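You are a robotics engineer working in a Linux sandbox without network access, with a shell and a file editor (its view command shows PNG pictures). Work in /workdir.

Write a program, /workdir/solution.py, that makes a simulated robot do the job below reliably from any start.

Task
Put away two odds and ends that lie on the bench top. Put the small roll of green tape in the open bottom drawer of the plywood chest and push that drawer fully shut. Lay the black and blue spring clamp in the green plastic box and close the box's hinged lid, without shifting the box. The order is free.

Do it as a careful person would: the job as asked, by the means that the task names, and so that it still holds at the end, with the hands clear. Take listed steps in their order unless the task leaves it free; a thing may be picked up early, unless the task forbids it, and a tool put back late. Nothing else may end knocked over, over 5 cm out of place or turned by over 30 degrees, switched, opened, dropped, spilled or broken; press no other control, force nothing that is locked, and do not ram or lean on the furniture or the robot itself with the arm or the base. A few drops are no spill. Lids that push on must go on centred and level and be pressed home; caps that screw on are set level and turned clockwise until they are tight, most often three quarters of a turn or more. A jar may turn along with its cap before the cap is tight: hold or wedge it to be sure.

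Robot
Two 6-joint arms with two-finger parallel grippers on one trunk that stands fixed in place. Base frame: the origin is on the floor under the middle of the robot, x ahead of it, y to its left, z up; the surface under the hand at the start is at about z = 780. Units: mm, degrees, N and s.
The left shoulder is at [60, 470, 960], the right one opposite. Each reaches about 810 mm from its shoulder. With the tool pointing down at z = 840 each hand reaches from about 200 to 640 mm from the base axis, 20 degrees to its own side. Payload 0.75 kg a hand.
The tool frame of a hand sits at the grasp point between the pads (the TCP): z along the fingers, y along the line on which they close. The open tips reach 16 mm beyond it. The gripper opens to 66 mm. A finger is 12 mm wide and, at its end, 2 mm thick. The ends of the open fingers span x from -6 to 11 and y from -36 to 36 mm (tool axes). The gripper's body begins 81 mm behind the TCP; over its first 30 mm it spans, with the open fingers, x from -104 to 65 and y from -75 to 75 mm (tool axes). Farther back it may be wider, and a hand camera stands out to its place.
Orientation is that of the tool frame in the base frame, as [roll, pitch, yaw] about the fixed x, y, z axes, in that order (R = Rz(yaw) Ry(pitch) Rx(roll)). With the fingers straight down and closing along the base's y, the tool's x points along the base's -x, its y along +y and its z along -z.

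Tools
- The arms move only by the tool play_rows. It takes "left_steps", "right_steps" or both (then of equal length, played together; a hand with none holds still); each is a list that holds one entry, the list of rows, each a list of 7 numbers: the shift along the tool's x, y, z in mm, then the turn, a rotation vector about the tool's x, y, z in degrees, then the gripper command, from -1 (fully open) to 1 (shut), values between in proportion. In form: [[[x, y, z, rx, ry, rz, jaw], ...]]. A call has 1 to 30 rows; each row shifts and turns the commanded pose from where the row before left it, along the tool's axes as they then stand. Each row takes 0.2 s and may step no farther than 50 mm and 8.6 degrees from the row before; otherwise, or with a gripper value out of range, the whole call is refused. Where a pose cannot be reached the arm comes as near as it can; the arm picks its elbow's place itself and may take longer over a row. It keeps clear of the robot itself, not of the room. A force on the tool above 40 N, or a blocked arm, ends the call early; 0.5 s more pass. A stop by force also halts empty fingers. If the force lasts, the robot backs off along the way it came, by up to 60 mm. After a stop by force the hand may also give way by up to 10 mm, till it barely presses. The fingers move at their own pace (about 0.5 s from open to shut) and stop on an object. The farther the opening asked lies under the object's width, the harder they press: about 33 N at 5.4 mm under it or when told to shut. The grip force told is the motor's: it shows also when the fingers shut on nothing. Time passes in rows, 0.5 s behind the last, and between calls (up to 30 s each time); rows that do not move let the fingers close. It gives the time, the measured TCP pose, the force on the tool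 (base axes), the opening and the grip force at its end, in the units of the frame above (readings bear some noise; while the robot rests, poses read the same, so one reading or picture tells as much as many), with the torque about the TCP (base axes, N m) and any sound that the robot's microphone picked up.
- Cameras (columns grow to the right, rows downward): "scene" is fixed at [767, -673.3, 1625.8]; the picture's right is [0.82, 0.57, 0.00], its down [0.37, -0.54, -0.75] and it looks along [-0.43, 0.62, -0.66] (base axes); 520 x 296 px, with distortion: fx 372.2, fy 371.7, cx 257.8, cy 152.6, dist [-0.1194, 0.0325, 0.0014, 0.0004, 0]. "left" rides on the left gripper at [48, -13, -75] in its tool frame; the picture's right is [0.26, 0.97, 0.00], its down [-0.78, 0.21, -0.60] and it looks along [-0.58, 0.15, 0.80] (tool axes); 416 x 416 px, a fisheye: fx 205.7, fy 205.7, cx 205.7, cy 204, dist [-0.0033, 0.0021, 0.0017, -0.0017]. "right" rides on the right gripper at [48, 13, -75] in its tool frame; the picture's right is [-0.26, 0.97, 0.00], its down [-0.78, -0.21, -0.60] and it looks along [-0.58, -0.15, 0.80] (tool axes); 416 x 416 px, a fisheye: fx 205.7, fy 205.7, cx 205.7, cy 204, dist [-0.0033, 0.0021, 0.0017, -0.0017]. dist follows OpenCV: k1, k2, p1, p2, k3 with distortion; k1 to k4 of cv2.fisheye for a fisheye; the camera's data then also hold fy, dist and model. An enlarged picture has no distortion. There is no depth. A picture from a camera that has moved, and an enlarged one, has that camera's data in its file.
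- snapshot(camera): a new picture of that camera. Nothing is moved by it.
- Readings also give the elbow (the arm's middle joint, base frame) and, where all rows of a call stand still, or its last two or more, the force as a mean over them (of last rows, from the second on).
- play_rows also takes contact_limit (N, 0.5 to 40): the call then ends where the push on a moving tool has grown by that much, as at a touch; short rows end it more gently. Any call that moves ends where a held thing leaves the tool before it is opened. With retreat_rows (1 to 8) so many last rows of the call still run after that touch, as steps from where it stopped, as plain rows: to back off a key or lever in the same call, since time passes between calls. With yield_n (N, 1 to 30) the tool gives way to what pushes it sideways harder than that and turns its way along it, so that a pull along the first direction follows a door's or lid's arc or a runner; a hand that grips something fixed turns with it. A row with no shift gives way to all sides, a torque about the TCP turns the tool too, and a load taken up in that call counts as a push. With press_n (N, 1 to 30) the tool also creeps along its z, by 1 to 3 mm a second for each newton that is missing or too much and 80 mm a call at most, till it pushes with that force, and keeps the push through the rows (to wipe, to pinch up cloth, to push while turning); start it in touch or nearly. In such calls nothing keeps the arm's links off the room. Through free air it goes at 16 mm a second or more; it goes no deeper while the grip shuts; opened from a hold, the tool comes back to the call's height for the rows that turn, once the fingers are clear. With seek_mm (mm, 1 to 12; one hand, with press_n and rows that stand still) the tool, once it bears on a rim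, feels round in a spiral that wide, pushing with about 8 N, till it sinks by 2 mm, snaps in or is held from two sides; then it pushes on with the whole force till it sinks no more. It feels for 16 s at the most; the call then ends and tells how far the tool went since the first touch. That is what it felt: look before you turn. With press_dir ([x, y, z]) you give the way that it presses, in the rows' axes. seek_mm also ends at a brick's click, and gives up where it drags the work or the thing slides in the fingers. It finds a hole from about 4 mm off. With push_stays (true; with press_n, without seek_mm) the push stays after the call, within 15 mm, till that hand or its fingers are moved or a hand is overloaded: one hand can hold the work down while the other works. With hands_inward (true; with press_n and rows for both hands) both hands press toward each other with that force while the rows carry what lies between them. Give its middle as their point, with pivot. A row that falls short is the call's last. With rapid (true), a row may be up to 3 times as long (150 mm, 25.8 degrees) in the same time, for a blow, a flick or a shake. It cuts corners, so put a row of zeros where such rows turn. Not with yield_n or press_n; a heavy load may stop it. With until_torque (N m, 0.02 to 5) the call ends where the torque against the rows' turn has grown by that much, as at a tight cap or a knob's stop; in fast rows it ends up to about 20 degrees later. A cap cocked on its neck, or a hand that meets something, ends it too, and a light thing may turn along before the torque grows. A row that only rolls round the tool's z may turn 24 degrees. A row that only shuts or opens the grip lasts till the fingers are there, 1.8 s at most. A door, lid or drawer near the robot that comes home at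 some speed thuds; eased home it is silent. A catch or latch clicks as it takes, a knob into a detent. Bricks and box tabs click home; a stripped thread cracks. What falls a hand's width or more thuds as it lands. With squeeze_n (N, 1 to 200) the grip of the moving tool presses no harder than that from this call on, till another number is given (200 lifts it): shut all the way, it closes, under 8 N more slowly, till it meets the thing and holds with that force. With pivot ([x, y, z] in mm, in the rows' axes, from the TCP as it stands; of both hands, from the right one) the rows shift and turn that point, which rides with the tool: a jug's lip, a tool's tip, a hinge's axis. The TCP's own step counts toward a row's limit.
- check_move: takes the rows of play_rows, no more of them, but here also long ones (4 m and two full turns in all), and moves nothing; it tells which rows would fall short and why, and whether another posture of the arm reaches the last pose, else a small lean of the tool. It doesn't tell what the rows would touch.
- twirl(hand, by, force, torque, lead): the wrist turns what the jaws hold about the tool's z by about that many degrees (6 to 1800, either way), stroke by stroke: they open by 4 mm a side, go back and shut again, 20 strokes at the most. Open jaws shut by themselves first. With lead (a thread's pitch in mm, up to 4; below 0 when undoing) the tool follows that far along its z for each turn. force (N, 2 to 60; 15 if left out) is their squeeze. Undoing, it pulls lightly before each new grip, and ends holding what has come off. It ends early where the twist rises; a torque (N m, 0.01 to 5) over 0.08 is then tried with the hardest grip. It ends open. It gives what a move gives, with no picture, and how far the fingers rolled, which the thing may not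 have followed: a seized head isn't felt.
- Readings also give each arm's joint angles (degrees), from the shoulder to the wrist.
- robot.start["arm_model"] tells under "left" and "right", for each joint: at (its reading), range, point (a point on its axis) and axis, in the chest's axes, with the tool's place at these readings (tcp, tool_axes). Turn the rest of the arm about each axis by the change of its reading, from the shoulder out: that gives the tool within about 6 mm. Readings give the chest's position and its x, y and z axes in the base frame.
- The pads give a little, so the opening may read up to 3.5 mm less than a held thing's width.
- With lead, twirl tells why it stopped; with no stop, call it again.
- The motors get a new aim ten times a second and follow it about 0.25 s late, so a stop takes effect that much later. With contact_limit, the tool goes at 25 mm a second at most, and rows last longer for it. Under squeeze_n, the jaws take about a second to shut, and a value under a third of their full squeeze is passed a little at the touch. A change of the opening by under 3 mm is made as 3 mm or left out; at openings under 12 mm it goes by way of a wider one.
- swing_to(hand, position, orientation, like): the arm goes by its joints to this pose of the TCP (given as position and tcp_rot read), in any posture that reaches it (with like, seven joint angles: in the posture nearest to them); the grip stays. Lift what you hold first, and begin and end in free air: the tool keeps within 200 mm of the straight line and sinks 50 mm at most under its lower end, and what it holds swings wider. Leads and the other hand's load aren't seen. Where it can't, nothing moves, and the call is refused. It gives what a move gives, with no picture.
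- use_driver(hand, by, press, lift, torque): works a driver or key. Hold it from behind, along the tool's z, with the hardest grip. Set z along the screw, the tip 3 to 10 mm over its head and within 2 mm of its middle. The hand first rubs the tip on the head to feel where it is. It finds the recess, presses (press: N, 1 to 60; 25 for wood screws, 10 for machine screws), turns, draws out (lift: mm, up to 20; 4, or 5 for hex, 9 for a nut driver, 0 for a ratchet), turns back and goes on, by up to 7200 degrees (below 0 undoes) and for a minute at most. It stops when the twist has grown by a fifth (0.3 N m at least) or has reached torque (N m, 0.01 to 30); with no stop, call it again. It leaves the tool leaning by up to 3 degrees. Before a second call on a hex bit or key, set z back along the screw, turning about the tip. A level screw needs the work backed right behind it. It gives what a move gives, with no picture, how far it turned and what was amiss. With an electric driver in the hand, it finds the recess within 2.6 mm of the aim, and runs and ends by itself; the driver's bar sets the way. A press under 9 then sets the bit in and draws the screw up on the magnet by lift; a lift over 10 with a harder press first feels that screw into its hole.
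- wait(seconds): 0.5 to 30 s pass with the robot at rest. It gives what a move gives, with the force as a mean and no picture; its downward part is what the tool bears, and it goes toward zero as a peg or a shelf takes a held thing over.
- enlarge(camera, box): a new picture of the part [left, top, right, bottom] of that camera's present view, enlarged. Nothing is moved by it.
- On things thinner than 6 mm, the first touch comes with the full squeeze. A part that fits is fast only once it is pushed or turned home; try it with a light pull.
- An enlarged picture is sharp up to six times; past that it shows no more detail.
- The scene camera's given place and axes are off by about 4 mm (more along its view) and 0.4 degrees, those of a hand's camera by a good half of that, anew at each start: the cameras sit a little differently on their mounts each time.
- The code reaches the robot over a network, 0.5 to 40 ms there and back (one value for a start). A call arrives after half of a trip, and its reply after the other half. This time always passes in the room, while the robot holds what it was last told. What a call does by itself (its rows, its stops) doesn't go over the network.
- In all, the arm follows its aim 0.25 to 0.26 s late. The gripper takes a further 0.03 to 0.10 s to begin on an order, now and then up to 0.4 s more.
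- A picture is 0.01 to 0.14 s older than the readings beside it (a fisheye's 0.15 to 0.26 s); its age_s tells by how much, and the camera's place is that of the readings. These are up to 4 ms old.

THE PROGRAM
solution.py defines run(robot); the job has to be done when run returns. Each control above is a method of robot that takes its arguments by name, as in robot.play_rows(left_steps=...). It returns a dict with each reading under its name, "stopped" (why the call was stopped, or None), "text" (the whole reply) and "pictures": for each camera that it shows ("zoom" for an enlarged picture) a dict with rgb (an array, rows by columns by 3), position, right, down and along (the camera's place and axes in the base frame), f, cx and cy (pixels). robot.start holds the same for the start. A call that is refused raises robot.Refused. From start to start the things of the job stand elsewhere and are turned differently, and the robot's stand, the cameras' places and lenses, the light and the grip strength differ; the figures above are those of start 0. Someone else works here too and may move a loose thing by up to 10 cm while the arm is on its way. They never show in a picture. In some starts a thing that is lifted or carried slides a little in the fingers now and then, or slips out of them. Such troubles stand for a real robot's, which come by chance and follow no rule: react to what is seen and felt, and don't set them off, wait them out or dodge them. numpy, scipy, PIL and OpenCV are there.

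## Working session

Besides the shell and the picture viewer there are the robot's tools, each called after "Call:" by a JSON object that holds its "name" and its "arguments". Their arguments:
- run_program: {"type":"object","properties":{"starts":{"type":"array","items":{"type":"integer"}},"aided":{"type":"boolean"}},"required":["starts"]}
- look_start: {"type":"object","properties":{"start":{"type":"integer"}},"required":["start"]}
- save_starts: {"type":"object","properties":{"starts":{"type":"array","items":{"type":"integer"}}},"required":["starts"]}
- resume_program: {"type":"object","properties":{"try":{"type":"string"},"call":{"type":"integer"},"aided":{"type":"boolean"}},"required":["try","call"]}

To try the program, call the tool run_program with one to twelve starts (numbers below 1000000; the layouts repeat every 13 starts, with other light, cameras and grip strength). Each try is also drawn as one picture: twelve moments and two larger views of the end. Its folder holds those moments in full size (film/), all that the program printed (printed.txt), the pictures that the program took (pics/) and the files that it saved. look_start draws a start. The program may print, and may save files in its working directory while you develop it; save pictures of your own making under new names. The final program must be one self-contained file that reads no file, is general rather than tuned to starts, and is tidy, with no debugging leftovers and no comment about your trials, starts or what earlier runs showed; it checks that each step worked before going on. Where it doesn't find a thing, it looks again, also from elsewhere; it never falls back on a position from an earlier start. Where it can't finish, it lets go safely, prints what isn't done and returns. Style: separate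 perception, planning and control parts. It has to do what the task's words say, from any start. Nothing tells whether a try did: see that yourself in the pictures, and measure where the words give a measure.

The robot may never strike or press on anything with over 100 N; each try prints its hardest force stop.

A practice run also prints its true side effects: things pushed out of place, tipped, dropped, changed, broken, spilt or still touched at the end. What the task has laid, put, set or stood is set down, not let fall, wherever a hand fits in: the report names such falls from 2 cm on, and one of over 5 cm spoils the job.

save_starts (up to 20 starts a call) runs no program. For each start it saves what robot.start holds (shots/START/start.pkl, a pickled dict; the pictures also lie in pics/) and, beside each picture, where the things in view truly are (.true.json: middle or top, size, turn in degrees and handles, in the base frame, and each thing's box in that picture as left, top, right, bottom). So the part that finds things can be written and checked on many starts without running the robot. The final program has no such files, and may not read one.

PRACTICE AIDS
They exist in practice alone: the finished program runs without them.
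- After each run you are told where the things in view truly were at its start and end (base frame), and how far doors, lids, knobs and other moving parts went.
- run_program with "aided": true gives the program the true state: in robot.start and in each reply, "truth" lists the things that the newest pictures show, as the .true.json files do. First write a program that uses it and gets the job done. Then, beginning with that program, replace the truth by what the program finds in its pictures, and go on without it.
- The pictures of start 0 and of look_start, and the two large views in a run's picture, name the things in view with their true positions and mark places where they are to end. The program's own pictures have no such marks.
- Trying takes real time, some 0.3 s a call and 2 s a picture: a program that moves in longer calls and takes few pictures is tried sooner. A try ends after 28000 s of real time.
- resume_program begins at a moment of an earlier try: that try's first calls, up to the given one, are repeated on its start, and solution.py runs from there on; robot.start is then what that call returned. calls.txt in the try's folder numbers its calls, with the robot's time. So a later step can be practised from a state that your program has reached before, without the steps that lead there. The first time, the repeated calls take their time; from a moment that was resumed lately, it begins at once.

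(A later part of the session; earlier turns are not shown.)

```bash
cd /workdir; cat src/g_room.py src/h_plan.py
```

```text
# --------------------------------------------------------------------------
# Planning: free space
# --------------------------------------------------------------------------

MOST_STRETCH = 591.0
AMPLE = 35.0
IDENTITY = np.eye(4)


def surface_points(bounds, spacing=20.0):
    axes = [np.linspace(low, high, int(np.ceil((high - low) / spacing)) + 1) for low, high in bounds]
    grid = np.array(list(itertools.product(*axes)))
    return grid[np.any((grid == np.min(bounds, 1)) | (grid == np.max(bounds, 1)), axis=1)]


def finger_points(opening):
    sections = np.concatenate([finger_corners(opening, side) for side in (1, -1)], axis=1)
    return np.vstack([np.linspace(a, b, 3, endpoint=False).reshape(-1, 3) for a, b in zip(sections, sections[1:])])


def outer_points(solids, count):
    """A few well spread corners of the solids' common hull."""
    corners = np.vstack([solid.corners for solid in solids])
    corners = corners[ConvexHull(corners).vertices]
    chosen = [corners[:, 2].argmin()]
    while len(chosen) < count:
        chosen.append(np.linalg.norm((corners[:, None] - corners[chosen]) * [1, 1, 2], axis=2).min(1).argmax())
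    return corners[chosen]


def box_distance(points, halves):
    """Signed distance from boxes about the origin; the coordinates run along the second last axis."""
    beyond = np.abs(points) - halves
    return np.sqrt(np.sum(np.maximum(beyond, 0) ** 2, -2)) + np.minimum(beyond.max(-2), 0)


def softest(margins):
    """A smooth minimum that stops caring about margins beyond an ample one."""
    margins = np.stack(np.broadcast_arrays(*margins, AMPLE - 5))
    least = margins.min(0)
    return least - 4 * np.log(np.exp((least - margins) / 4).sum(0))


LINK_POINTS = [np.vstack([surface_points(bounds) for bounds in boxes]) for boxes in LINK_BOXES]
OUTLINES = {"tape": outer_points(TAPE, 32), "clamp": outer_points(CLAMP, 44)}


class Room:
    """The boxes that an arm has to keep clear of; joints may override a lid's angle or a drawer's opening."""

    def __init__(self, world, without=None, **joints):
        boxes = [("floor", IDENTITY, ((0, 1500), (-1500, 1500), (0, world.bench))),
                 ("robot", IDENTITY, ((-300, 180), (-620, 620), (0, 835)))]
        boxes += [("robot", IDENTITY, ((-30, 150), (y - 75, y + 75), (835, 1010))) for y in (470, -470)]
        for name in set(world.base) - {without}:
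            frame = world.frame(name)
            joint = joints.get(name, world.joint(name))
            moving = {"box": lid_frame(frame, joint), "chest": drawer_frame(frame, joint)}.get(name)
            boxes += [(tag, moving if moves else frame, bounds) for tag, moves, bounds in HULLS[name]]
        boxes += self._unknown(world)
        self.tags = np.array([tag for tag, _, _ in boxes])
        self.backs = np.array([inverse(frame @ pose(np.mean(bounds, 1))) for _, frame, bounds in boxes], np.float32)
        self.halves = np.array([np.diff(bounds) / 2 for _, _, bounds in boxes], np.float32)

    @staticmethod
    def _unknown(world):
        """Heights kept free over the parts of the bench where other things may stand."""
        tall = (0, world.bench + 230)
        if not (world.knows("chest") and world.knows("box")):
            back = 1400 if world.knows("chest") else 560
            return [("clutter", IDENTITY, ((230, 1500), (-1500, 1500), tall)),
                    ("clutter", IDENTITY, ((back, 1500), (-1500, 1500), (0, 1500)))]
        ys = [world.frame(name)[1, 3] for name in world.base]
        chest_y = world.frame("chest")[1, 3]
        sides = (-1500, min(*ys, chest_y - 250) - 165), (max(*ys, chest_y + 250) + 165, 1500)
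        return [("clutter", IDENTITY, ((230, 1500), side, tall)) for side in sides]

    def distance(self, frames, points, touchable=()):
        """For each frame, the least distance of the points that it carries from the boxes."""
        kept = ~np.isin(self.tags, touchable)
        halves, points = self.halves[kept], points.astype(np.float32)
        local = self.backs[kept, :3] @ frames.reshape(-1, 1, 4, 4).astype(np.float32)
        middle = (points.min(0) + points.max(0)) / 2
        gaps = box_distance(local[..., :3] @ middle[:, None] + local[..., 3:], halves)[..., 0]
        gaps -= np.linalg.norm(points - middle, axis=1).max()
        i, j = np.nonzero(gaps < AMPLE + 10)
        gaps[i, j] = box_distance(local[i, j, :, :3] @ points.T + local[i, j, :, 3:], halves[j]).min(-1)
        return gaps.min(1).reshape(frames.shape[:-2])

    def visible(self, eyes, targets):
        """For each eye and each target, whether the line between them is free."""
        solid = ~np.isin(self.tags, ("floor", "clutter", "item"))
        backs, halves = self.backs[solid, :3], self.halves[solid, :, 0]
        start = (np.einsum("bij,nj->nbi", backs[..., :3], eyes) + backs[..., 3])[:, None]
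        span = np.einsum("bij,tj->tbi", backs[..., :3], targets) + backs[..., 3] - start + 1e-6
        a, b = (-halves - start) / span, (halves - start) / span
        enter, leave = np.minimum(a, b).max(-1), np.maximum(a, b).min(-1)
        return ~np.any((enter < leave) & (enter < 0.97) & (leave > 0), -1)


def best_of(merit, ranges, random, rough=None, tries=400, rounds=9):
    """The values within their ranges that an evolution search finds best; rough is a cheap first sieve."""
    low, high = np.transpose(ranges).astype(float)
    draws = random.uniform(low, high, (15 * tries if rough else tries, len(low)))
    if rough:
        draws = draws[np.argsort(-np.minimum(rough(draws), 8.0), kind="stable")[:tries]]
    values = merit(draws)
    for spread in np.geomspace(0.25, 0.02, rounds):
        best = np.argsort(-values)[:10 + tries // 100]
        parents, a, b = draws[random.choice(best, (3, tries // 3))]
        changes = spread * (high - low) * random.standard_normal(parents.shape) * (random.random(parents.shape) < 0.4)
        children = parents + np.where(random.random((len(parents), 1)) < 0.7, changes, 0.7 * (a - b) + 0.2 * changes)
        children = np.clip(children, low, high)
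        draws, values = np.vstack([draws[best], children]), np.concatenate([values[best], merit(children)])
    return draws[values.argmax()]


class Mover:
    """An arm in a room, with its fingers at some opening and perhaps a load (points in the tool's frame)."""

    def __init__(self, kinematics, room, opening, random, load=None):
        self.kinematics, self.room, self.random = kinematics, room, random
        self.fingers = finger_points(opening) if load is None else np.vstack([finger_points(opening), load])

    def posture_margin(self, tools):
        """How far the poses stay from the arm's limits, its full stretch and its straight wrist."""
        _, shoulder, elbow, forearm, bend, roll = np.moveaxis(self.kinematics.joints(tools), -1, 0)
        stretch = self.kinematics.stretch(tools)
        return np.min([1.2 * (MOST_STRETCH - stretch), stretch - 190, 2 * (68 - shoulder), 2 * (shoulder + 80), 172 - elbow,
                       1.5 * (bend - 11), 1.5 * (124 - bend), 168 - np.abs(forearm), 168 - np.abs(roll)], axis=0)

    def clearance(self, q, touchable=()):
        """The arm's least distance from the room; the fingers and their load may meet what is touchable."""
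        frames = self.kinematics.links(q)
        gaps = [self.room.distance(frame, points) for frame, points in zip(frames, LINK_POINTS)]
        return np.min([*gaps, self.room.distance(frames[3], self.fingers, touchable)], axis=0)

    def margin(self, tools, touchable=()):
        return np.minimum(self.posture_margin(tools), self.clearance(self.kinematics.joints(tools), touchable))

    def way_up(self, tool, height):
        """Tool poses that climb from a tight place till the TCP is at that height."""
        way, step = [tool], np.array([0.0, 0.0, 14.0, 0.0, 0.0, 0.0])
        while way[-1][2, 3] < height and len(way) < 30:
            steps = step * [0.7, 0.7, 0, 0.7, 0.7, 0.7] + [0, 0, 13, 0, 0, 0]
            steps = steps + self.random.standard_normal((200, 6)) * [4, 4, 2, 1.8, 1.8, 1.8]
            tools = self._stepped(way[-1], steps)
            merit = softest([self.posture_margin(tools), self.clearance(self.kinematics.joints(tools), ("floor",))])
            merit += 0.1 * steps[:, 2] - np.square(steps) @ [0.004, 0.004, 0, 0.02, 0.02, 0.02]
            step = steps[np.argsort(-merit)[:8]].mean(0)
            way.append(self._stepped(way[-1], step))
        return np.array(way)

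    @staticmethod
    def _stepped(tool, steps):
        return poses(tool[:3, 3] + steps[..., :3], Rotation.from_rotvec(steps[..., 3:], degrees=True).as_matrix() @ tool[:3, :3])

    def route(self, start, goal):
        """Joint waypoints from start to goal, and by how much they miss the clearance wanted on the way."""
        ends = self.clearance(np.array([start, goal])) - 2
        places = self.kinematics.tool([start, goal])[:, :3, 3]

        def lack(paths):
            q = np.concatenate([np.linspace(paths[:, k], paths[:, k + 1], 36 // (paths.shape[1] + 1), axis=1)[:, 1:]
                                for k in range(paths.shape[1] - 1)], axis=1)
            gone = np.linalg.norm(self.kinematics.tool(q)[..., None, :3, 3] - places, axis=-1)
            wanted = np.minimum(AMPLE - 5, np.min(ends + 0.25 * gone, -1))
            return np.maximum(wanted - self.clearance(q), 0).max(1)

        def through(offsets):
            vias = np.linspace(start, goal, offsets.shape[1] // 6 + 2)[1:-1] + offsets.reshape(len(offsets), -1, 6)
            vias = np.clip(vias, (-170, -80, 42, -165, 20, -165), (170, 60, 160, 165, 120, 165))
            return np.concatenate([np.tile(start, (len(vias), 1, 1)), vias, np.tile(goal, (len(vias), 1, 1))], axis=1)

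        def merit(offsets):
            paths = through(offsets)
            return -lack(paths) - 0.04 * np.linalg.norm(np.diff(paths, axis=1) * [2, 2, 1.5, 0.6, 1, 0.4], axis=2).sum(1)

        path = np.array([[start, goal]])
        for count in (1, 2):
            if lack(path)[0] > 4:
                ranges = [(-25, 25), (-50, 10), (-25, 40), (-30, 30), (-35, 35), (-50, 50)] * count
                other = through(best_of(merit, ranges, self.random, tries=90, rounds=7)[None])
                path = min(path, other, key=lambda p: lack(p)[0])
        return path[0], lack(path)[0]


# --------------------------------------------------------------------------
# Planning: grasps, places to set things down, pushes and looks
# --------------------------------------------------------------------------

DOWNWARD = np.diag([1.0, -1.0, -1.0])
PAD_DEPTH, HOVER, SAFE_MARGIN, LID_DOWN = 7.0, 55.0, 8.0, 12.0
RELAY_AREA = (200, 560), (-300, 300)
CAMERA_PLACE, CAMERA_GAZE = np.array([48.0, 0.0, -75.0]), unit([-0.27, 0.0, 0.96])

Plan = collections.namedtuple("Plan", "margin merit hand poses")


def leaning(yaw, tilt_x, tilt_y):
    """Rotations that turn about the upright and then lean about the level axes."""
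    return about(0, tilt_x) @ about(1, tilt_y) @ about(2, yaw)


class Grip:
    """A way to hold a thing, given in a frame that is level when the thing is set down in this grip.

    spots are the pads' places: x, y, z, the tool's yaw and a cost. The openings are those for
    taking and for letting go; widths are the readings that mean a proper hold."""

    def __init__(self, name, spots, most_tilt, openings, widths, stance=np.eye(3)):
        self.name, self.spots, self.widths, self.stance = name, np.array(spots, float), widths, stance
        self.approach, self.release = openings
        spin = 180 if name == "tape" else 0
        self.ranges = [(-spin, spin), (0, len(spots) - 1e-6), (-most_tilt, most_tilt), (-6, 6)]

    def tools(self, values):
        """Tool poses in the thing's frame, and what speaks against each."""
        spots, tilt, lean = self.spots[values[:, 0].astype(int)], values[:, 1], values[:, 2]
        rotations = about(2, spots[:, 3]) @ about(0, lean) @ about(1, tilt) @ DOWNWARD
        tips = finger_points(self.approach)[:8] - TIP
        depth = (PAD_DEPTH + (rotations[:, 2] @ tips.T).min(1)) / -rotations[:, 2, 2]
        tools = poses(spots[:, :3] + depth[:, None] * rotations[..., 2] - rotations @ TIP, rotations)
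        return pose(rotation=self.stance.T) @ tools, spots[:, 4] + 4.5 * (tilt / self.ranges[2][1]) ** 2 + 0.11 * lean ** 2


# The usual grips come first: the tape by its wall, the clamp across both arms before its pivot.
# The others serve tape that stands on its edge and a clamp of which only a handle is free.
GRIPS = {
    "tape": [Grip("tape", [(0, 23, 12, yaw, 0) for yaw in (0, 180)], 18, (36.0, 27.0), (7, 24)),
             Grip("tape", [(0, -9.5, 18, yaw, 0) for yaw in (0, 180)], 10, (46.0, 34.0), (13, 24), about(0, 90.0))],
    "clamp": [Grip("clamp", [(22, 0, 12, 0, 0), (22, 0, 12, 0, 0), (22, 0, 12, 180, 6)], 32, (66.0, 64.0), (38, 60)),
              Grip("clamp", [(-52, 37.6 * side, 12, yaw - 5 * side, 0) for side in (1, -1) for yaw in (0, 180)],
                   32, (32.0, 24.0), (5, 18))],
}


def resting(name, places, rotations):
    """Frames in which the thing's lowest point comes to the height of the places."""
    lowest = (rotations[:, 2] @ OUTLINES[name].T).min(1)
    return poses(places - lowest[:, None] * UP, rotations)


class InDrawer:
    """Places for the tape on the bare part of the drawer's floor."""

    def __init__(self, world, floor_map):
        self.frame, self.floor_map = drawer_frame(world.frame("chest"), world.joint("chest")), floor_map
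        self.holder, self.clear_height = "chest", world.bench + DRAWER_TOP + 55
        self.ranges = [(DRAWER_INNER_FRONT + 60, world.joint("chest") - 60), (-70, 70), (-180, 180), (-18, 18), (-18, 18)]

    def rests(self, values, stance):
        """Resting frames for rows of values, with their margins and costs."""
        x, y, yaw, tilt_x, tilt_y = values.T
        frames = resting("tape", np.stack([x, y, np.full_like(x, DRAWER_FLOOR)], 1), leaning(yaw, tilt_x, tilt_y) @ stance)
        return self.frame @ frames, np.full_like(x, AMPLE), 0.012 * (tilt_x ** 2 + tilt_y ** 2)


class InBox:
    """Places for the clamp lengthwise on the box's floor."""

    def __init__(self, world):
        self.frame, self.floor_map = world.frame("box"), None
        self.holder, self.clear_height = "box", world.bench + 115
        self.ranges = [(-9, 9), (-6, 6), (-1, 1), (-9, 9), (-6, 6)]

    def rests(self, values, stance):
        x, y, way, tilt_x, tilt_y = values.T
        rotations = leaning(180.0 * (way < 0), tilt_x, tilt_y) @ stance
        places = np.stack([x, y, np.full_like(x, BOX_FLOOR)], 1) - rotations @ CLAMP_MIDDLE
        cost = 0.05 * tilt_x ** 2 + 0.15 * tilt_y ** 2 + 0.04 * (x ** 2 + y ** 2)
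        return self.frame @ resting("clamp", places, rotations), np.full_like(x, AMPLE), cost


class OnBench:
    """Bare places in front of the chest from which a hand can take a thing on."""

    def __init__(self, world, name, taker, floor_map):
        self.name, self.taker, self.floor_map = name, world.kinematics[taker], floor_map
        self.room, self.bench = Room(world, without=name), world.bench
        self.holder, self.clear_height = None, world.bench + 85
        self.ranges = [*RELAY_AREA, (-180, 180), (-4, 4), (-4, 4)]

    def rests(self, values, stance):
        x, y, yaw, tilt_x, tilt_y = values.T
        places = np.stack([x, y, np.full_like(x, self.bench)], 1)
        frames = resting(self.name, places, leaning(yaw, tilt_x, tilt_y) @ stance)
        elbow_room = self.room.distance(poses(places, np.eye(3)), np.outer([30, 110], UP), ("floor",)) - 55
        away = places + 215 * UP - self.taker.shoulder
        leaned = 35 if self.name == "tape" else 70 * np.abs(np.sum(unit(away) * frames[:, :3, 0], 1))
        reach = 0.5 * (MOST_STRETCH - 15 + leaned - np.linalg.norm(away, axis=1))
        return frames, np.minimum(elbow_room, reach), 0.15 * (tilt_x ** 2 + tilt_y ** 2)


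def carried(frames, points):
    """The points as each of the frames carries them."""
    return points @ np.swapaxes(frames[..., :3, :3], -1, -2) + frames[..., None, :3, 3]


def raised(tools, heights):
    """The poses lifted by each of the heights, along a new last axis of the array of poses."""
    return tools[..., None, :, :] + np.multiply.outer(heights, pose(UP) - IDENTITY)


class Planner:
    """Chooses hands and poses from what the world holds."""

    def __init__(self, world):
        self.world = world
        self.random = np.random.default_rng(1)

    def mover(self, hand, opening, without=None, loaded=True, **joints):
        load = None
        if loaded and hand in self.world.held:
            name, grasp = self.world.held[hand]
            load = apply(inverse(grasp), OUTLINES[name])
        return Mover(self.world.kinematics[hand], Room(self.world, without, **joints), opening, self.random, load)

    def _best(self, hand, ranges, judge, rough, **effort):
        """The plan for the best values; judge gives margins, costs and poses for rows of values."""
        def merit(values):
            margins, cost, _ = judge(values)
            margin = softest(margins)
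            return margin - cost - 2.5 * np.maximum(SAFE_MARGIN + 2 - margin, 0)

        plans = []
        while len(plans) < 3 and not any(plan.margin > SAFE_MARGIN or plan.margin < -15 for plan in plans):
            best = best_of(merit, ranges, self.random, rough, **effort)[None]
            margins, _, found = judge(best)
            plans.append(Plan(float(np.min(margins)), float(merit(best)[0]), hand, found[0]))
        return max(plans, key=lambda plan: plan.merit)

    def transfer(self, hand, grip, goal, taking=True):
        """The tool's poses over and at a thing, the latter also in the thing's frame, and a resting frame in the goal.

        Without taking, or with the thing in the hand already, only the setting down has to fit."""
        name, held = grip.name, self.world.held.get(hand)
        taking = taking and not held
        taker, leaving = (self.mover(hand, opening, name, loaded=False) for opening in (grip.approach, grip.release))
        start = self.world.frame(name) if taking else IDENTITY

        def stances(values):
            grasps, cost = (np.tile(held[1], (len(values), 1, 1)), 0.0) if held else grip.tools(values[:, 1:4])
            frames, room, rest_cost = goal.rests(values[:, 4:], grip.stance)
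            spun = start @ poses(np.zeros(3), about(2, values[:, 0]))
            takes = np.stack([spun @ pose(HOVER * grip.stance[2]) @ grasps, spun @ grasps], 1)
            tools, margins = [(leaving, raised(frames @ grasps, [0, 35]))], [room]
            if taking:
                lowest = carried(takes[:, 1], taker.fingers[:8])[..., 2].min(1) - self.world.lying(name, start)[2, 3]
                tools, margins = [*tools, (taker, takes)], [room, 8 * (lowest - 1)]
            if goal.floor_map:
                margins.append(goal.floor_map.margin(carried(frames, OUTLINES[name])).min(1) + 4)
            margins += [mover.posture_margin(t).min(1) for mover, t in tools]
            return np.concatenate([takes, grasps[:, None], frames[:, None]], 1), tools, margins, cost + rest_cost

        def judge(values):
            found, tools, margins, cost = stances(values)
            margins.append(leaving.room.distance(found[:, 3], OUTLINES[name], ("floor",)) + 3)
            margins += [mover.clearance(mover.kinematics.joints(t), ("floor",)).min(1) for mover, t in tools]
            if goal.floor_map:
                hand_points = carried(found[:, 3] @ found[:, 2], np.vstack([leaving.fingers, LINK_POINTS[3][::3]]))
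                margins.append(goal.floor_map.margin(hand_points).min(1) + 12)
            return margins, cost, found

        return self._best(hand, grip.ranges + goal.ranges, judge, lambda values: np.min(stances(values)[2], axis=0),
                          tries=1200, rounds=14)

    def _stroke(self, hand, ranges, stances, movers, touchable):
        """The best row of poses, one for each mover; from the second on the fingers may meet what is touchable."""
        def rough(values):
            return movers[0].posture_margin(stances(values)[0]).min(1)

        def judge(values):
            tools, cost = stances(values)
            q = movers[0].kinematics.joints(tools)
            gaps = [mover.clearance(q[:, k], touchable if k else ()) for k, mover in enumerate(movers)]
            smooth = 60 - np.abs(np.diff(q, axis=1)).max((1, 2))
            return [movers[0].posture_margin(tools).min(1), smooth, gaps[0] + 5, np.min(gaps[1:], axis=0)], cost, tools

        return self._best(hand, ranges, judge, rough, tries=300, rounds=10)

    def drawer_push(self, hand):
        """Poses that bring the shut fingers' tips before the drawer's front and on to the chest's face."""
        chest, opening = self.world.frame("chest"), self.world.joint("chest")
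        openings = np.append(opening + 28, np.linspace(opening, 0, 6))
        share = np.append(0, np.linspace(0, 1, 6))

        def stances(values):
            y, z = values.T[:2, :, None]
            pitch, yaw, roll = (a[:, None] + share * (b - a)[:, None] for a, b in zip(values.T[2:5], values.T[5:8]))
            rotations = about(2, yaw) @ about(1, pitch + 90) @ about(2, roll)
            tips = np.stack(np.broadcast_arrays(-openings, y, z), -1)
            tools = chest @ poses(tips - rotations @ TIP, rotations)
            cost = 0.003 * (pitch ** 2 + yaw ** 2)[:, -1] + 0.002 * (pitch ** 2 + yaw ** 2)[:, 0]
            cost += 0.002 * (roll[:, -1] - roll[:, 0]) ** 2 + 0.0003 * (z[:, 0] - 165) ** 2
            return tools, cost + 0.15 * np.maximum(self.world.kinematics[hand].stretch(tools[:, -1]) - 520, 0)

        turns = [(-5, 62), (-50, 50), (-180, 180)]
        movers = [self.mover(hand, 0.0, chest=min(o, opening)) for o in openings]
        return self._stroke(hand, [(-108, 108), (90, DRAWER_TOP - 22)] + 2 * turns, stances, movers, ("face",))

    def lid_push(self, hand):
        """Poses that set the shut fingers' tips behind the lid and lead them along its arc."""
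        box, angle = self.world.frame("box"), self.world.joint("box")
        angles = np.append(angle + 14, np.linspace(angle, min(angle, LID_DOWN), 6))
        share = np.append(0, np.linspace(0, 1, 6))
        lids = np.array([lid_frame(box, a) for a in angles])

        def stances(values):
            x, tilt_x, tilt_y, yaw = (a[:, None] + share * b[:, None] for a, b in zip(values.T[:4], values.T[4:]))
            rotations = leaning(yaw, tilt_x, tilt_y) @ DOWNWARD
            tips = lids[:, :3, :3] @ [0, -LID_PRESS, LID_DEPTH] + lids[:, :3, 3] + x[..., None] * box[:3, 0]
            cost = np.mean(0.005 * (tilt_x ** 2 + tilt_y ** 2) + 0.001 * x ** 2, 1) + 0.002 * np.sum(values[:, 4:] ** 2, 1)
            return poses(tips - rotations @ TIP, rotations), cost

        ranges = [(-65, 65), (-45, 45), (-45, 45), (-180, 180), (0, 0), (-40, 40), (-40, 40), (-45, 45)]
        movers = [self.mover(hand, 0.0, box=min(a, angle)) for a in angles]
        return self._stroke(hand, ranges, stances, movers, ("lid",))

    def lid_press(self, hand, near):
        """Poses that set the shut fingers' tips above, and then on, the front of the lowered lid."""
        lid, kinematics = lid_frame(self.world.frame("box"), 0), self.world.kinematics[hand]

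        def stances(values):
            x, tilt_x, tilt_y, yaw = values.T
            rotations = leaning(yaw, tilt_x, tilt_y) @ DOWNWARD
            tips = apply(lid, np.outer(x, [1, 0, 0]) + [0, -LID_PRESS, LID_DEPTH])
            tools = raised(poses(tips - rotations @ TIP, rotations), [45, 0])
            cost = 0.015 * (tilt_x ** 2 + tilt_y ** 2) + 0.01 * x ** 2 + 0.03 * np.abs(kinematics.joints(tools[:, 0]) - near).max(1)
            return tools, cost + 0.15 * np.maximum(kinematics.stretch(tools[:, -1]) - 500, 0)

        ranges = [(-25, 25), (-35, 35), (-35, 35), (-180, 180)]
        return self._stroke(hand, ranges, stances, 2 * [self.mover(hand, 0.0, box=0)], ("lid",))

    def viewpoint(self, hand, targets, near, distance, last_eye=None):
        """A pose in free air, not far from the joints near, from which the hand's camera sees the targets.

        Given the eye of an earlier look, it sees them from another side."""
        mover = self.mover(hand, FULL_OPENING)
        middle = np.mean(targets, axis=0)
        to_gaze = turn(np.degrees(np.cross(CAMERA_GAZE, UP)))

        def stances(values):
            tilt_x, tilt_y, yaw, reach, aside_x, aside_y = values.T
            sight = leaning(yaw, tilt_x, tilt_y) @ DOWNWARD
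            rotations = sight @ leaning(0.0, aside_x, aside_y) @ to_gaze
            eyes = middle - reach[:, None] * sight[..., 2]
            return poses(eyes - rotations @ CAMERA_PLACE, rotations), eyes

        def judge(values):
            tools, eyes = stances(values)
            q = mover.kinematics.joints(tools)
            ahead = np.einsum("nti,ni->nt", unit(targets - eyes[:, None]), tools[:, :3, :3] @ CAMERA_GAZE)
            seen = mover.room.visible(eyes, targets) * np.clip((ahead - 0.75) / 0.15, 0, 1)
            cost = 60 * (1 - seen.mean(1)) + 0.04 * np.abs(values[:, 3] - distance) + 0.04 * np.abs(q - near).max(1)
            if last_eye is not None:
                cost += 150 * np.maximum(unit(eyes - middle) @ unit(last_eye - middle) - 0.8, 0)
            return [mover.posture_margin(tools) + 8, mover.clearance(q) - 10], cost + 0.08 * np.hypot(*values.T[:2]), tools

        ranges = [(-60, 60), (-60, 60), (-180, 180), (distance - 60, distance + 260), (-22, 22), (-22, 22)]
        return self._best(hand, ranges, judge, lambda values: mover.posture_margin(stances(values)[0]), tries=300)
```

```bash
cd /workdir; cat src/i_control.py; cat dev/z_dev.py; cat dev/build.sh
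```

```text
# --------------------------------------------------------------------------
# Control
# --------------------------------------------------------------------------

BRISK, CALM, GENTLE = 28.0, 12.0, 7.0  # mm a row
JOINT_STIFFNESS = np.array([43.0, 265.0, 227.0, 10.4, 37.0, 10.4])  # N m a radian
PRESS_SHARES = np.array([1.0, 1.0, 1.0, 0.6, 0.7, 0.6])  # friction keeps a part of a push from the wrist
PARKED = np.array([0.0, -20.0, 92.0, 0.0, 100.0, 0.0])


class Rig:
    """The robot with its newest readings and the sounds that it has heard."""

    def __init__(self, robot):
        self.robot, self.readings, self.sounds = robot, dict(robot.start), []

    def call(self, tool, **arguments):
        try:
            reply = getattr(self.robot, tool)(**arguments)
        except self.robot.Refused as refusal:
            raise Setback(f"the robot refused a call ({refusal})") from None
        self.readings.update(reply)
        self.sounds += re.findall(r"heard: (.*)", reply["text"])
        return reply

    def heard(self, sound):
        return any(sound in text for text in self.sounds)


class Arm:
    """Moves one arm along true joint angles, making up for its joints' offsets, sag and friction.

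    A joint rests anywhere within a band round its sagged aim; slack is where, from -1 to 1."""

    def __init__(self, rig, world, name):
        self.rig, self.world, self.name = rig, world, name
        self.kinematics = world.kinematics[name]
        self.opening = FULL_OPENING
        self._hold()

    def _hold(self):
        """At the start and after a stop, the motors just bear the arm where it is."""
        self.goal, self.slack = self.read, np.zeros(6)
        self.aim = self._aim_for(self.goal, self.slack)

    @property
    def read(self):
        readings = self.rig.readings
        rotation = Rotation.from_euler("xyz", readings[self.name + "_tcp_rot"], degrees=True).as_matrix()
        return self.kinematics.joints(pose(readings[self.name + "_position"], rotation))

    @property
    def joints(self):
        return self.read + self.world.offsets(self.name)

    @property
    def tool(self):
        return self.kinematics.tool(self.joints)

    @property
    def width(self):
        return self.rig.readings[self.name + "_grip_width"]

    @property
    def force(self):
        return np.array(self.rig.readings[self.name + "_force"], float)

    def _sag_and_band(self, q):
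        forearm = self.kinematics.links(q)[0]
        lever = np.linalg.norm((forearm[:3, 3] - self.kinematics.shoulder)[:2]) / 500
        sag = np.array([0, 1.9 * lever, 0.55 * np.linalg.norm(forearm[:2, 0]), 0, 0, 0])
        return sag, np.array([0.1, max(0.24 + 0.74 * lever, 0.4), 0.27, 0.12, 0.16, 0.15])

    def _aim_for(self, q, slack):
        sag, band = self._sag_and_band(q)
        return q - sag + band * slack

    def _anchor(self):
        """Bring the estimate of the aim in line with where the free arm has come to rest."""
        self.goal = self.read
        sag, band = self._sag_and_band(self.goal)
        self.slack = np.where(np.abs(self.slack) == 1, self.slack, np.clip((self.aim + sag - self.goal) / band, -1, 1))
        self.aim = self._aim_for(self.goal, self.slack)

    def _paced(self, waypoints, pace):
        """Joint angles row by row along the waypoints, easing in and out."""
        dense = np.vstack([waypoints[:1]] + [np.linspace(a, b, 13)[1:] for a, b in zip(waypoints, waypoints[1:])])
        shifts = np.linalg.norm(np.diff(self.kinematics.tool(dense)[:, :3, 3], axis=0), axis=1)
        gone = np.append(0, np.cumsum(np.maximum(shifts, 4 * np.linalg.norm(np.diff(dense, axis=0), axis=1)) + 1e-6))
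        share = np.linspace(0, 1, int(gone[-1] / pace) + 3)[1:]
        marks = gone[-1] * (share - 0.08 * np.sin(2 * np.pi * share))
        return np.stack([np.interp(marks, gone, column) for column in dense.T], 1)

    def _rows_to(self, aim):
        """Rows from the present aim to a new one, with the aim after each."""
        for count in itertools.count(1):
            aims = np.linspace(self.aim, aim, count + 1)
            tools = self.kinematics.tool(aims)
            steps = np.linalg.inv(tools[:-1]) @ tools[1:]
            shifts, turns = steps[:, :3, 3], turn_vector(steps[:, :3, :3])
            if np.linalg.norm(shifts, axis=1).max() < 48 and np.linalg.norm(turns, axis=1).max() < 8.3:
                self.aim = aim
                return np.hstack([shifts, turns]).tolist()

    def _play(self, rows, **options):
        """Play rows; gives the reason if the robot stopped early."""
        jaw = 1 - 2 * self.opening / FULL_OPENING
        for first in range(0, len(rows), 30):
            steps = [[row + [jaw] for row in rows[first:first + 30]]]
            stopped = self.rig.call("play_rows", **{self.name + "_steps": steps}, **options)["stopped"]
            if stopped:
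                self._hold()
                return stopped
        return None

    def follow(self, waypoints, pace, touching=False):
        """Go through joint waypoints; touching keeps the aim although the arm may be held back."""
        rows = []
        for q in self._paced(np.vstack([self.goal, np.asarray(waypoints) - self.world.offsets(self.name)]), pace):
            self.slack = np.clip(self.slack + (q - self.goal) / 0.06, -1, 1)
            self.goal = q
            rows += self._rows_to(self._aim_for(q, self.slack))
        stopped = self._play(rows + [[0.0] * 6])
        if stopped:
            raise Setback(f"the {self.name} arm was stopped ({stopped})")
        if not touching:
            self._anchor()

    def slide(self, tools, pace, touching=False):
        """Go through tool poses on straight lines."""
        way = [self.kinematics.tool(self.goal + self.world.offsets(self.name))]
        for tool in tools:
            start, swing = way[-1], turn_vector(way[-1][:3, :3].T @ tool[:3, :3])
            for share in np.linspace(0, 1, int(np.linalg.norm((tool - start)[:3, 3]) / 15) + 2)[1:]:
                way.append(pose(start[:3, 3] + share * (tool - start)[:3, 3], start[:3, :3] @ turn(share * swing)))
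        self.follow(self.kinematics.joints(np.array(way[1:])), pace, touching)

    def miss(self, tool):
        return tool[:3, 3] - self.tool[:3, 3]

    def settle(self, tool, within=2.0, most=12.0):
        """Correct what is left of a move; a large rest means that something is in the way."""
        for _ in range(2):
            miss = np.linalg.norm(self.miss(tool))
            if miss > most:
                raise Setback(f"something holds the {self.name} hand back")
            if miss > within:
                self.slide([tool], 2.0)

    def feel(self, direction, limit):
        """Creep 30 mm on in a direction; tells whether the push grew by the limit on the way."""
        start = self.kinematics.tool(self.aim)
        aims = self.kinematics.joints(np.array([shifted(start, k * direction) for k in range(1, 31)]))
        stopped = self._play([row for aim in aims for row in self._rows_to(aim)], contact_limit=float(limit))
        self.goal = self.read
        return stopped is not None

    def press_down(self, forces, done):
        """Bear down with the forces in turn till done() or a stop, steering the tips back onto their spot."""
        anchor = self.kinematics.tool(self.read)
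        spot = apply(anchor, TIP)
        for force in forces:
            if done():
                break
            tips = apply(self.kinematics.tool(self.read), TIP)
            anchor = shifted(anchor, np.append(0.8 * (spot - tips)[:2], tips[2] - apply(anchor, TIP)[2]))
            q = self.kinematics.joints(anchor)
            heights = (self.kinematics.tool(q + np.vstack([np.zeros(6), 0.01 * np.eye(6)])) @ np.append(TIP, 1))[:, 2]
            torques = -force * (heights[1:] - heights[0]) / np.radians(0.01) / 1000
            aim = self._aim_for(q, np.sign(torques) * [0, 1, 1, 0, 0, 0]) + np.degrees(torques / JOINT_STIFFNESS) * PRESS_SHARES
            if self._play([row for step in np.linspace(self.aim, aim, 3)[1:] for row in self._rows_to(step)]):
                break
        self.goal = self.read

    def set_opening(self, opening):
        self.opening = opening
        self._play([[0.0] * 6])




# ---- development logging (not part of the final program)
import pickle, traceback, time as _time
_LOG = open("log.txt", "w"); _DATA = dict(calls=[], views=[])
np.set_printoptions(precision=1, suppress=True, linewidth=220)
_JOB = [None]
def _log(*a):
    t = _JOB[0].rig.readings.get("time") if _JOB[0] else 0
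    print(f"[{len(_DATA['calls'])} {t:.0f}s]", *a, file=_LOG, flush=True)
def _truth_frames(T):
    T = {t["name"]: t for t in T}; out = {}
    if 'green box' in T and 'top' in T['green box']: b = T['green box']; out['box'] = level_pose(*b['top'][:2], 780, b['yaw'])
    if 'spare insulating tape' in T: t = T['spare insulating tape']; out['tape'] = level_pose(*t['centre'][:2], t['centre'][2] - 9, 0)
    if 'spring clamp' in T: c = T['spring clamp']; out['clamp'] = level_pose(*c['centre'][:2], c['centre'][2] - 12, c.get('yaw', 0)) @ pose((8, -22.5, 0))
    return out
def _state(w):
    s = ""
    for n in w.base:
        F = w.frame(n); s += f" {n[:2]}({F[0,3]:.0f},{F[1,3]:.0f},{F[2,3]:.0f}" + (f",{yaw_of(F[:3,0]):.0f}d" if n != "tape" else "") + (f",j{w.joint(n):.1f}" if n in FLOORS else f",t{np.degrees(np.arccos(min(1,F[2,2]))):.0f}" * bool(F[2,2] < .9999)) + ")"
    return s
def _wrap(cls, name, after=None, before=None):
    f = getattr(cls, name)
    def g(self, *a, **k):
        if before: before(self, *a, **k)
        r = f(self, *a, **k)
        if after: after(self, r, *a, **k)
        return r
    setattr(cls, name, g)
def _call_after(rig, r, tool, **k):
    keep = {a: b for a, b in r.items() if a != "pictures"}
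    arms = {h: (a.aim.copy(), a.goal.copy(), a.slack.copy()) for h, a in _JOB[0].arms.items()} if _JOB[0] else {}
    _DATA["calls"].append((tool, k, keep, arms))
    snd = re.findall(r"heard: .*", r["text"])
    if r.get("stopped") or snd: _log("  !!", (r.get("stopped") or "")[:110], snd)
_wrap(Rig, "call", _call_after)
def _view_after(job, v, camera, picture):
    v.number = len(_DATA["views"]); w = job.world
    _DATA["views"].append(dict(camera=camera, picture=picture, postures=v.postures, world=(w.mean.copy(), w.cov.copy(), dict(w.base), dict(w.held)), truth=job.rig.readings.get("truth"), call=len(_DATA["calls"])))
_wrap(Job, "_view", _view_after)
def _obs_after(w, r, view, names=None):
    if _JOB[0] and w is _JOB[0].world: _log(f" obs v{view.number} {view.camera}", {k[:2]: round(float(x), 2) for k, x in r.items()}, _state(w))
_wrap(World, "observe", _obs_after)
_old = {}
def _held_after(w, r, view):
    d = inverse(_old["g"]) @ w.held[view.camera][1]; d = inverse(inverse(_old["g"])) @ inverse(w.held[view.camera][1])
    _log(f" held v{view.number}", r, d[:3, 3], turn_vector(d[:3, :3]))
_wrap(World, "observe_held", _held_after, lambda w, view: _old.update(g=w.held[view.camera][1]))
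_find = find
def find(w, views, name, **k):
    r = _find(w, views, name, **k); _log(f" find v{views[0].number}+{len(views)-1}", name, r, _state(w)); return r
def _plan_after(tag):
    def f(p, r, *a, **k):
        T = r.poses if r.poses.ndim == 2 else r.poses[3] @ r.poses[2] if tag == "transfer" else r.poses[-1]
        if r.margin > -12: _log(f" plan {tag} {r.hand} margin {r.margin:.0f} merit {r.merit:.0f} at", T[:3, 3].round(), f"tilt {np.degrees(np.arccos(-T[2,2])):.0f}", (type(a[2]).__name__, GRIPS[a[1].name].index(a[1]), a[3:]) if tag == "transfer" else "", k or "")
    return f
for _n in ("transfer", "drawer_push", "lid_push", "lid_press", "viewpoint"): _wrap(Planner, _n, _plan_after(_n))
_wrap(Mover, "route", lambda m, r, a, b: (len(r[0]) > 2 or r[1] > 2) and _log(f" route vias {len(r[0]) - 2} lack {r[1]:.0f}"))
_follow = Arm.follow
def _follow_logged(arm, waypoints, pace, touching=False, **k):
    try: return _follow(arm, waypoints, pace, touching, **k)
    finally:
        T = arm.kinematics.tool(np.asarray(waypoints)[-1])
        _log(f"  {arm.name[0]} to", T[:3, 3].round(), "miss", arm.miss(T), "F", arm.force.round(), f"w{arm.width:.1f} d{arm.kinematics.stretch(arm.kinematics.tool(arm.read)):.0f}", "T" if touching else "")
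Arm.follow = _follow_logged
_pd = Arm.press_down
def _pd_logged(a, forces, done):
    def d(): _log("  press at", apply(a.tool, TIP), "F", a.force); return done()
    _pd(a, forces, d)
Arm.press_down = _pd_logged
_wrap(Arm, "feel", lambda a, r, d, l: _log("  feel", round(l), r, "at", a.tool[:3, 3], "F", a.force))
_wrap(Arm, "set_opening", lambda a, r, o: _log("  opening", o, "->", a.width))
for _n in ("take", "set_down", "shut_drawer", "shut_lid", "locate", "withdraw", "survey", "recover", "tip_lid", "press_lid"):
    if hasattr(Job, _n): _wrap(Job, _n, None, (lambda n: lambda j, *a, **k: _log(n.upper(), *[x for x in a if isinstance(x, str)]))(_n))
_wrap(Job, "__init__", lambda j, r, robot: _JOB.__setitem__(0, j))
_sb = Setback.__init__
def _sb_init(self, *a): _sb(self, *a); _log("SETBACK", a[0][:100]); _DATA.setdefault("setbacks", []).append(a[0][:60])
Setback.__init__ = _sb_init
_run = run
def run(robot):
    _DATA["start"] = {k: v for k, v in robot.start.items() if k != "pictures"}; t = _time.process_time()
    try: _run(robot)
    except Exception: _log(traceback.format_exc()); print("EXC", traceback.format_exc()[-300:])
    w = _JOB[0].world
    _log("END cpu", round(_time.process_time() - t), "offsets", w.offsets("left"), w.offsets("right"), "bench", round(w.bench, 1))
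    if _DATA.get("setbacks"): print(_DATA["setbacks"])
    pickle.dump(_DATA, open("log.pkl", "wb"))
#!/bin/sh
cd /workdir; cat src/*.py > solution.py
[ "$1" = dev ] && cat dev/z_dev.py >> solution.py
python -c "import ast;ast.parse(open('/workdir/solution.py').read())" && wc -l solution.py
```

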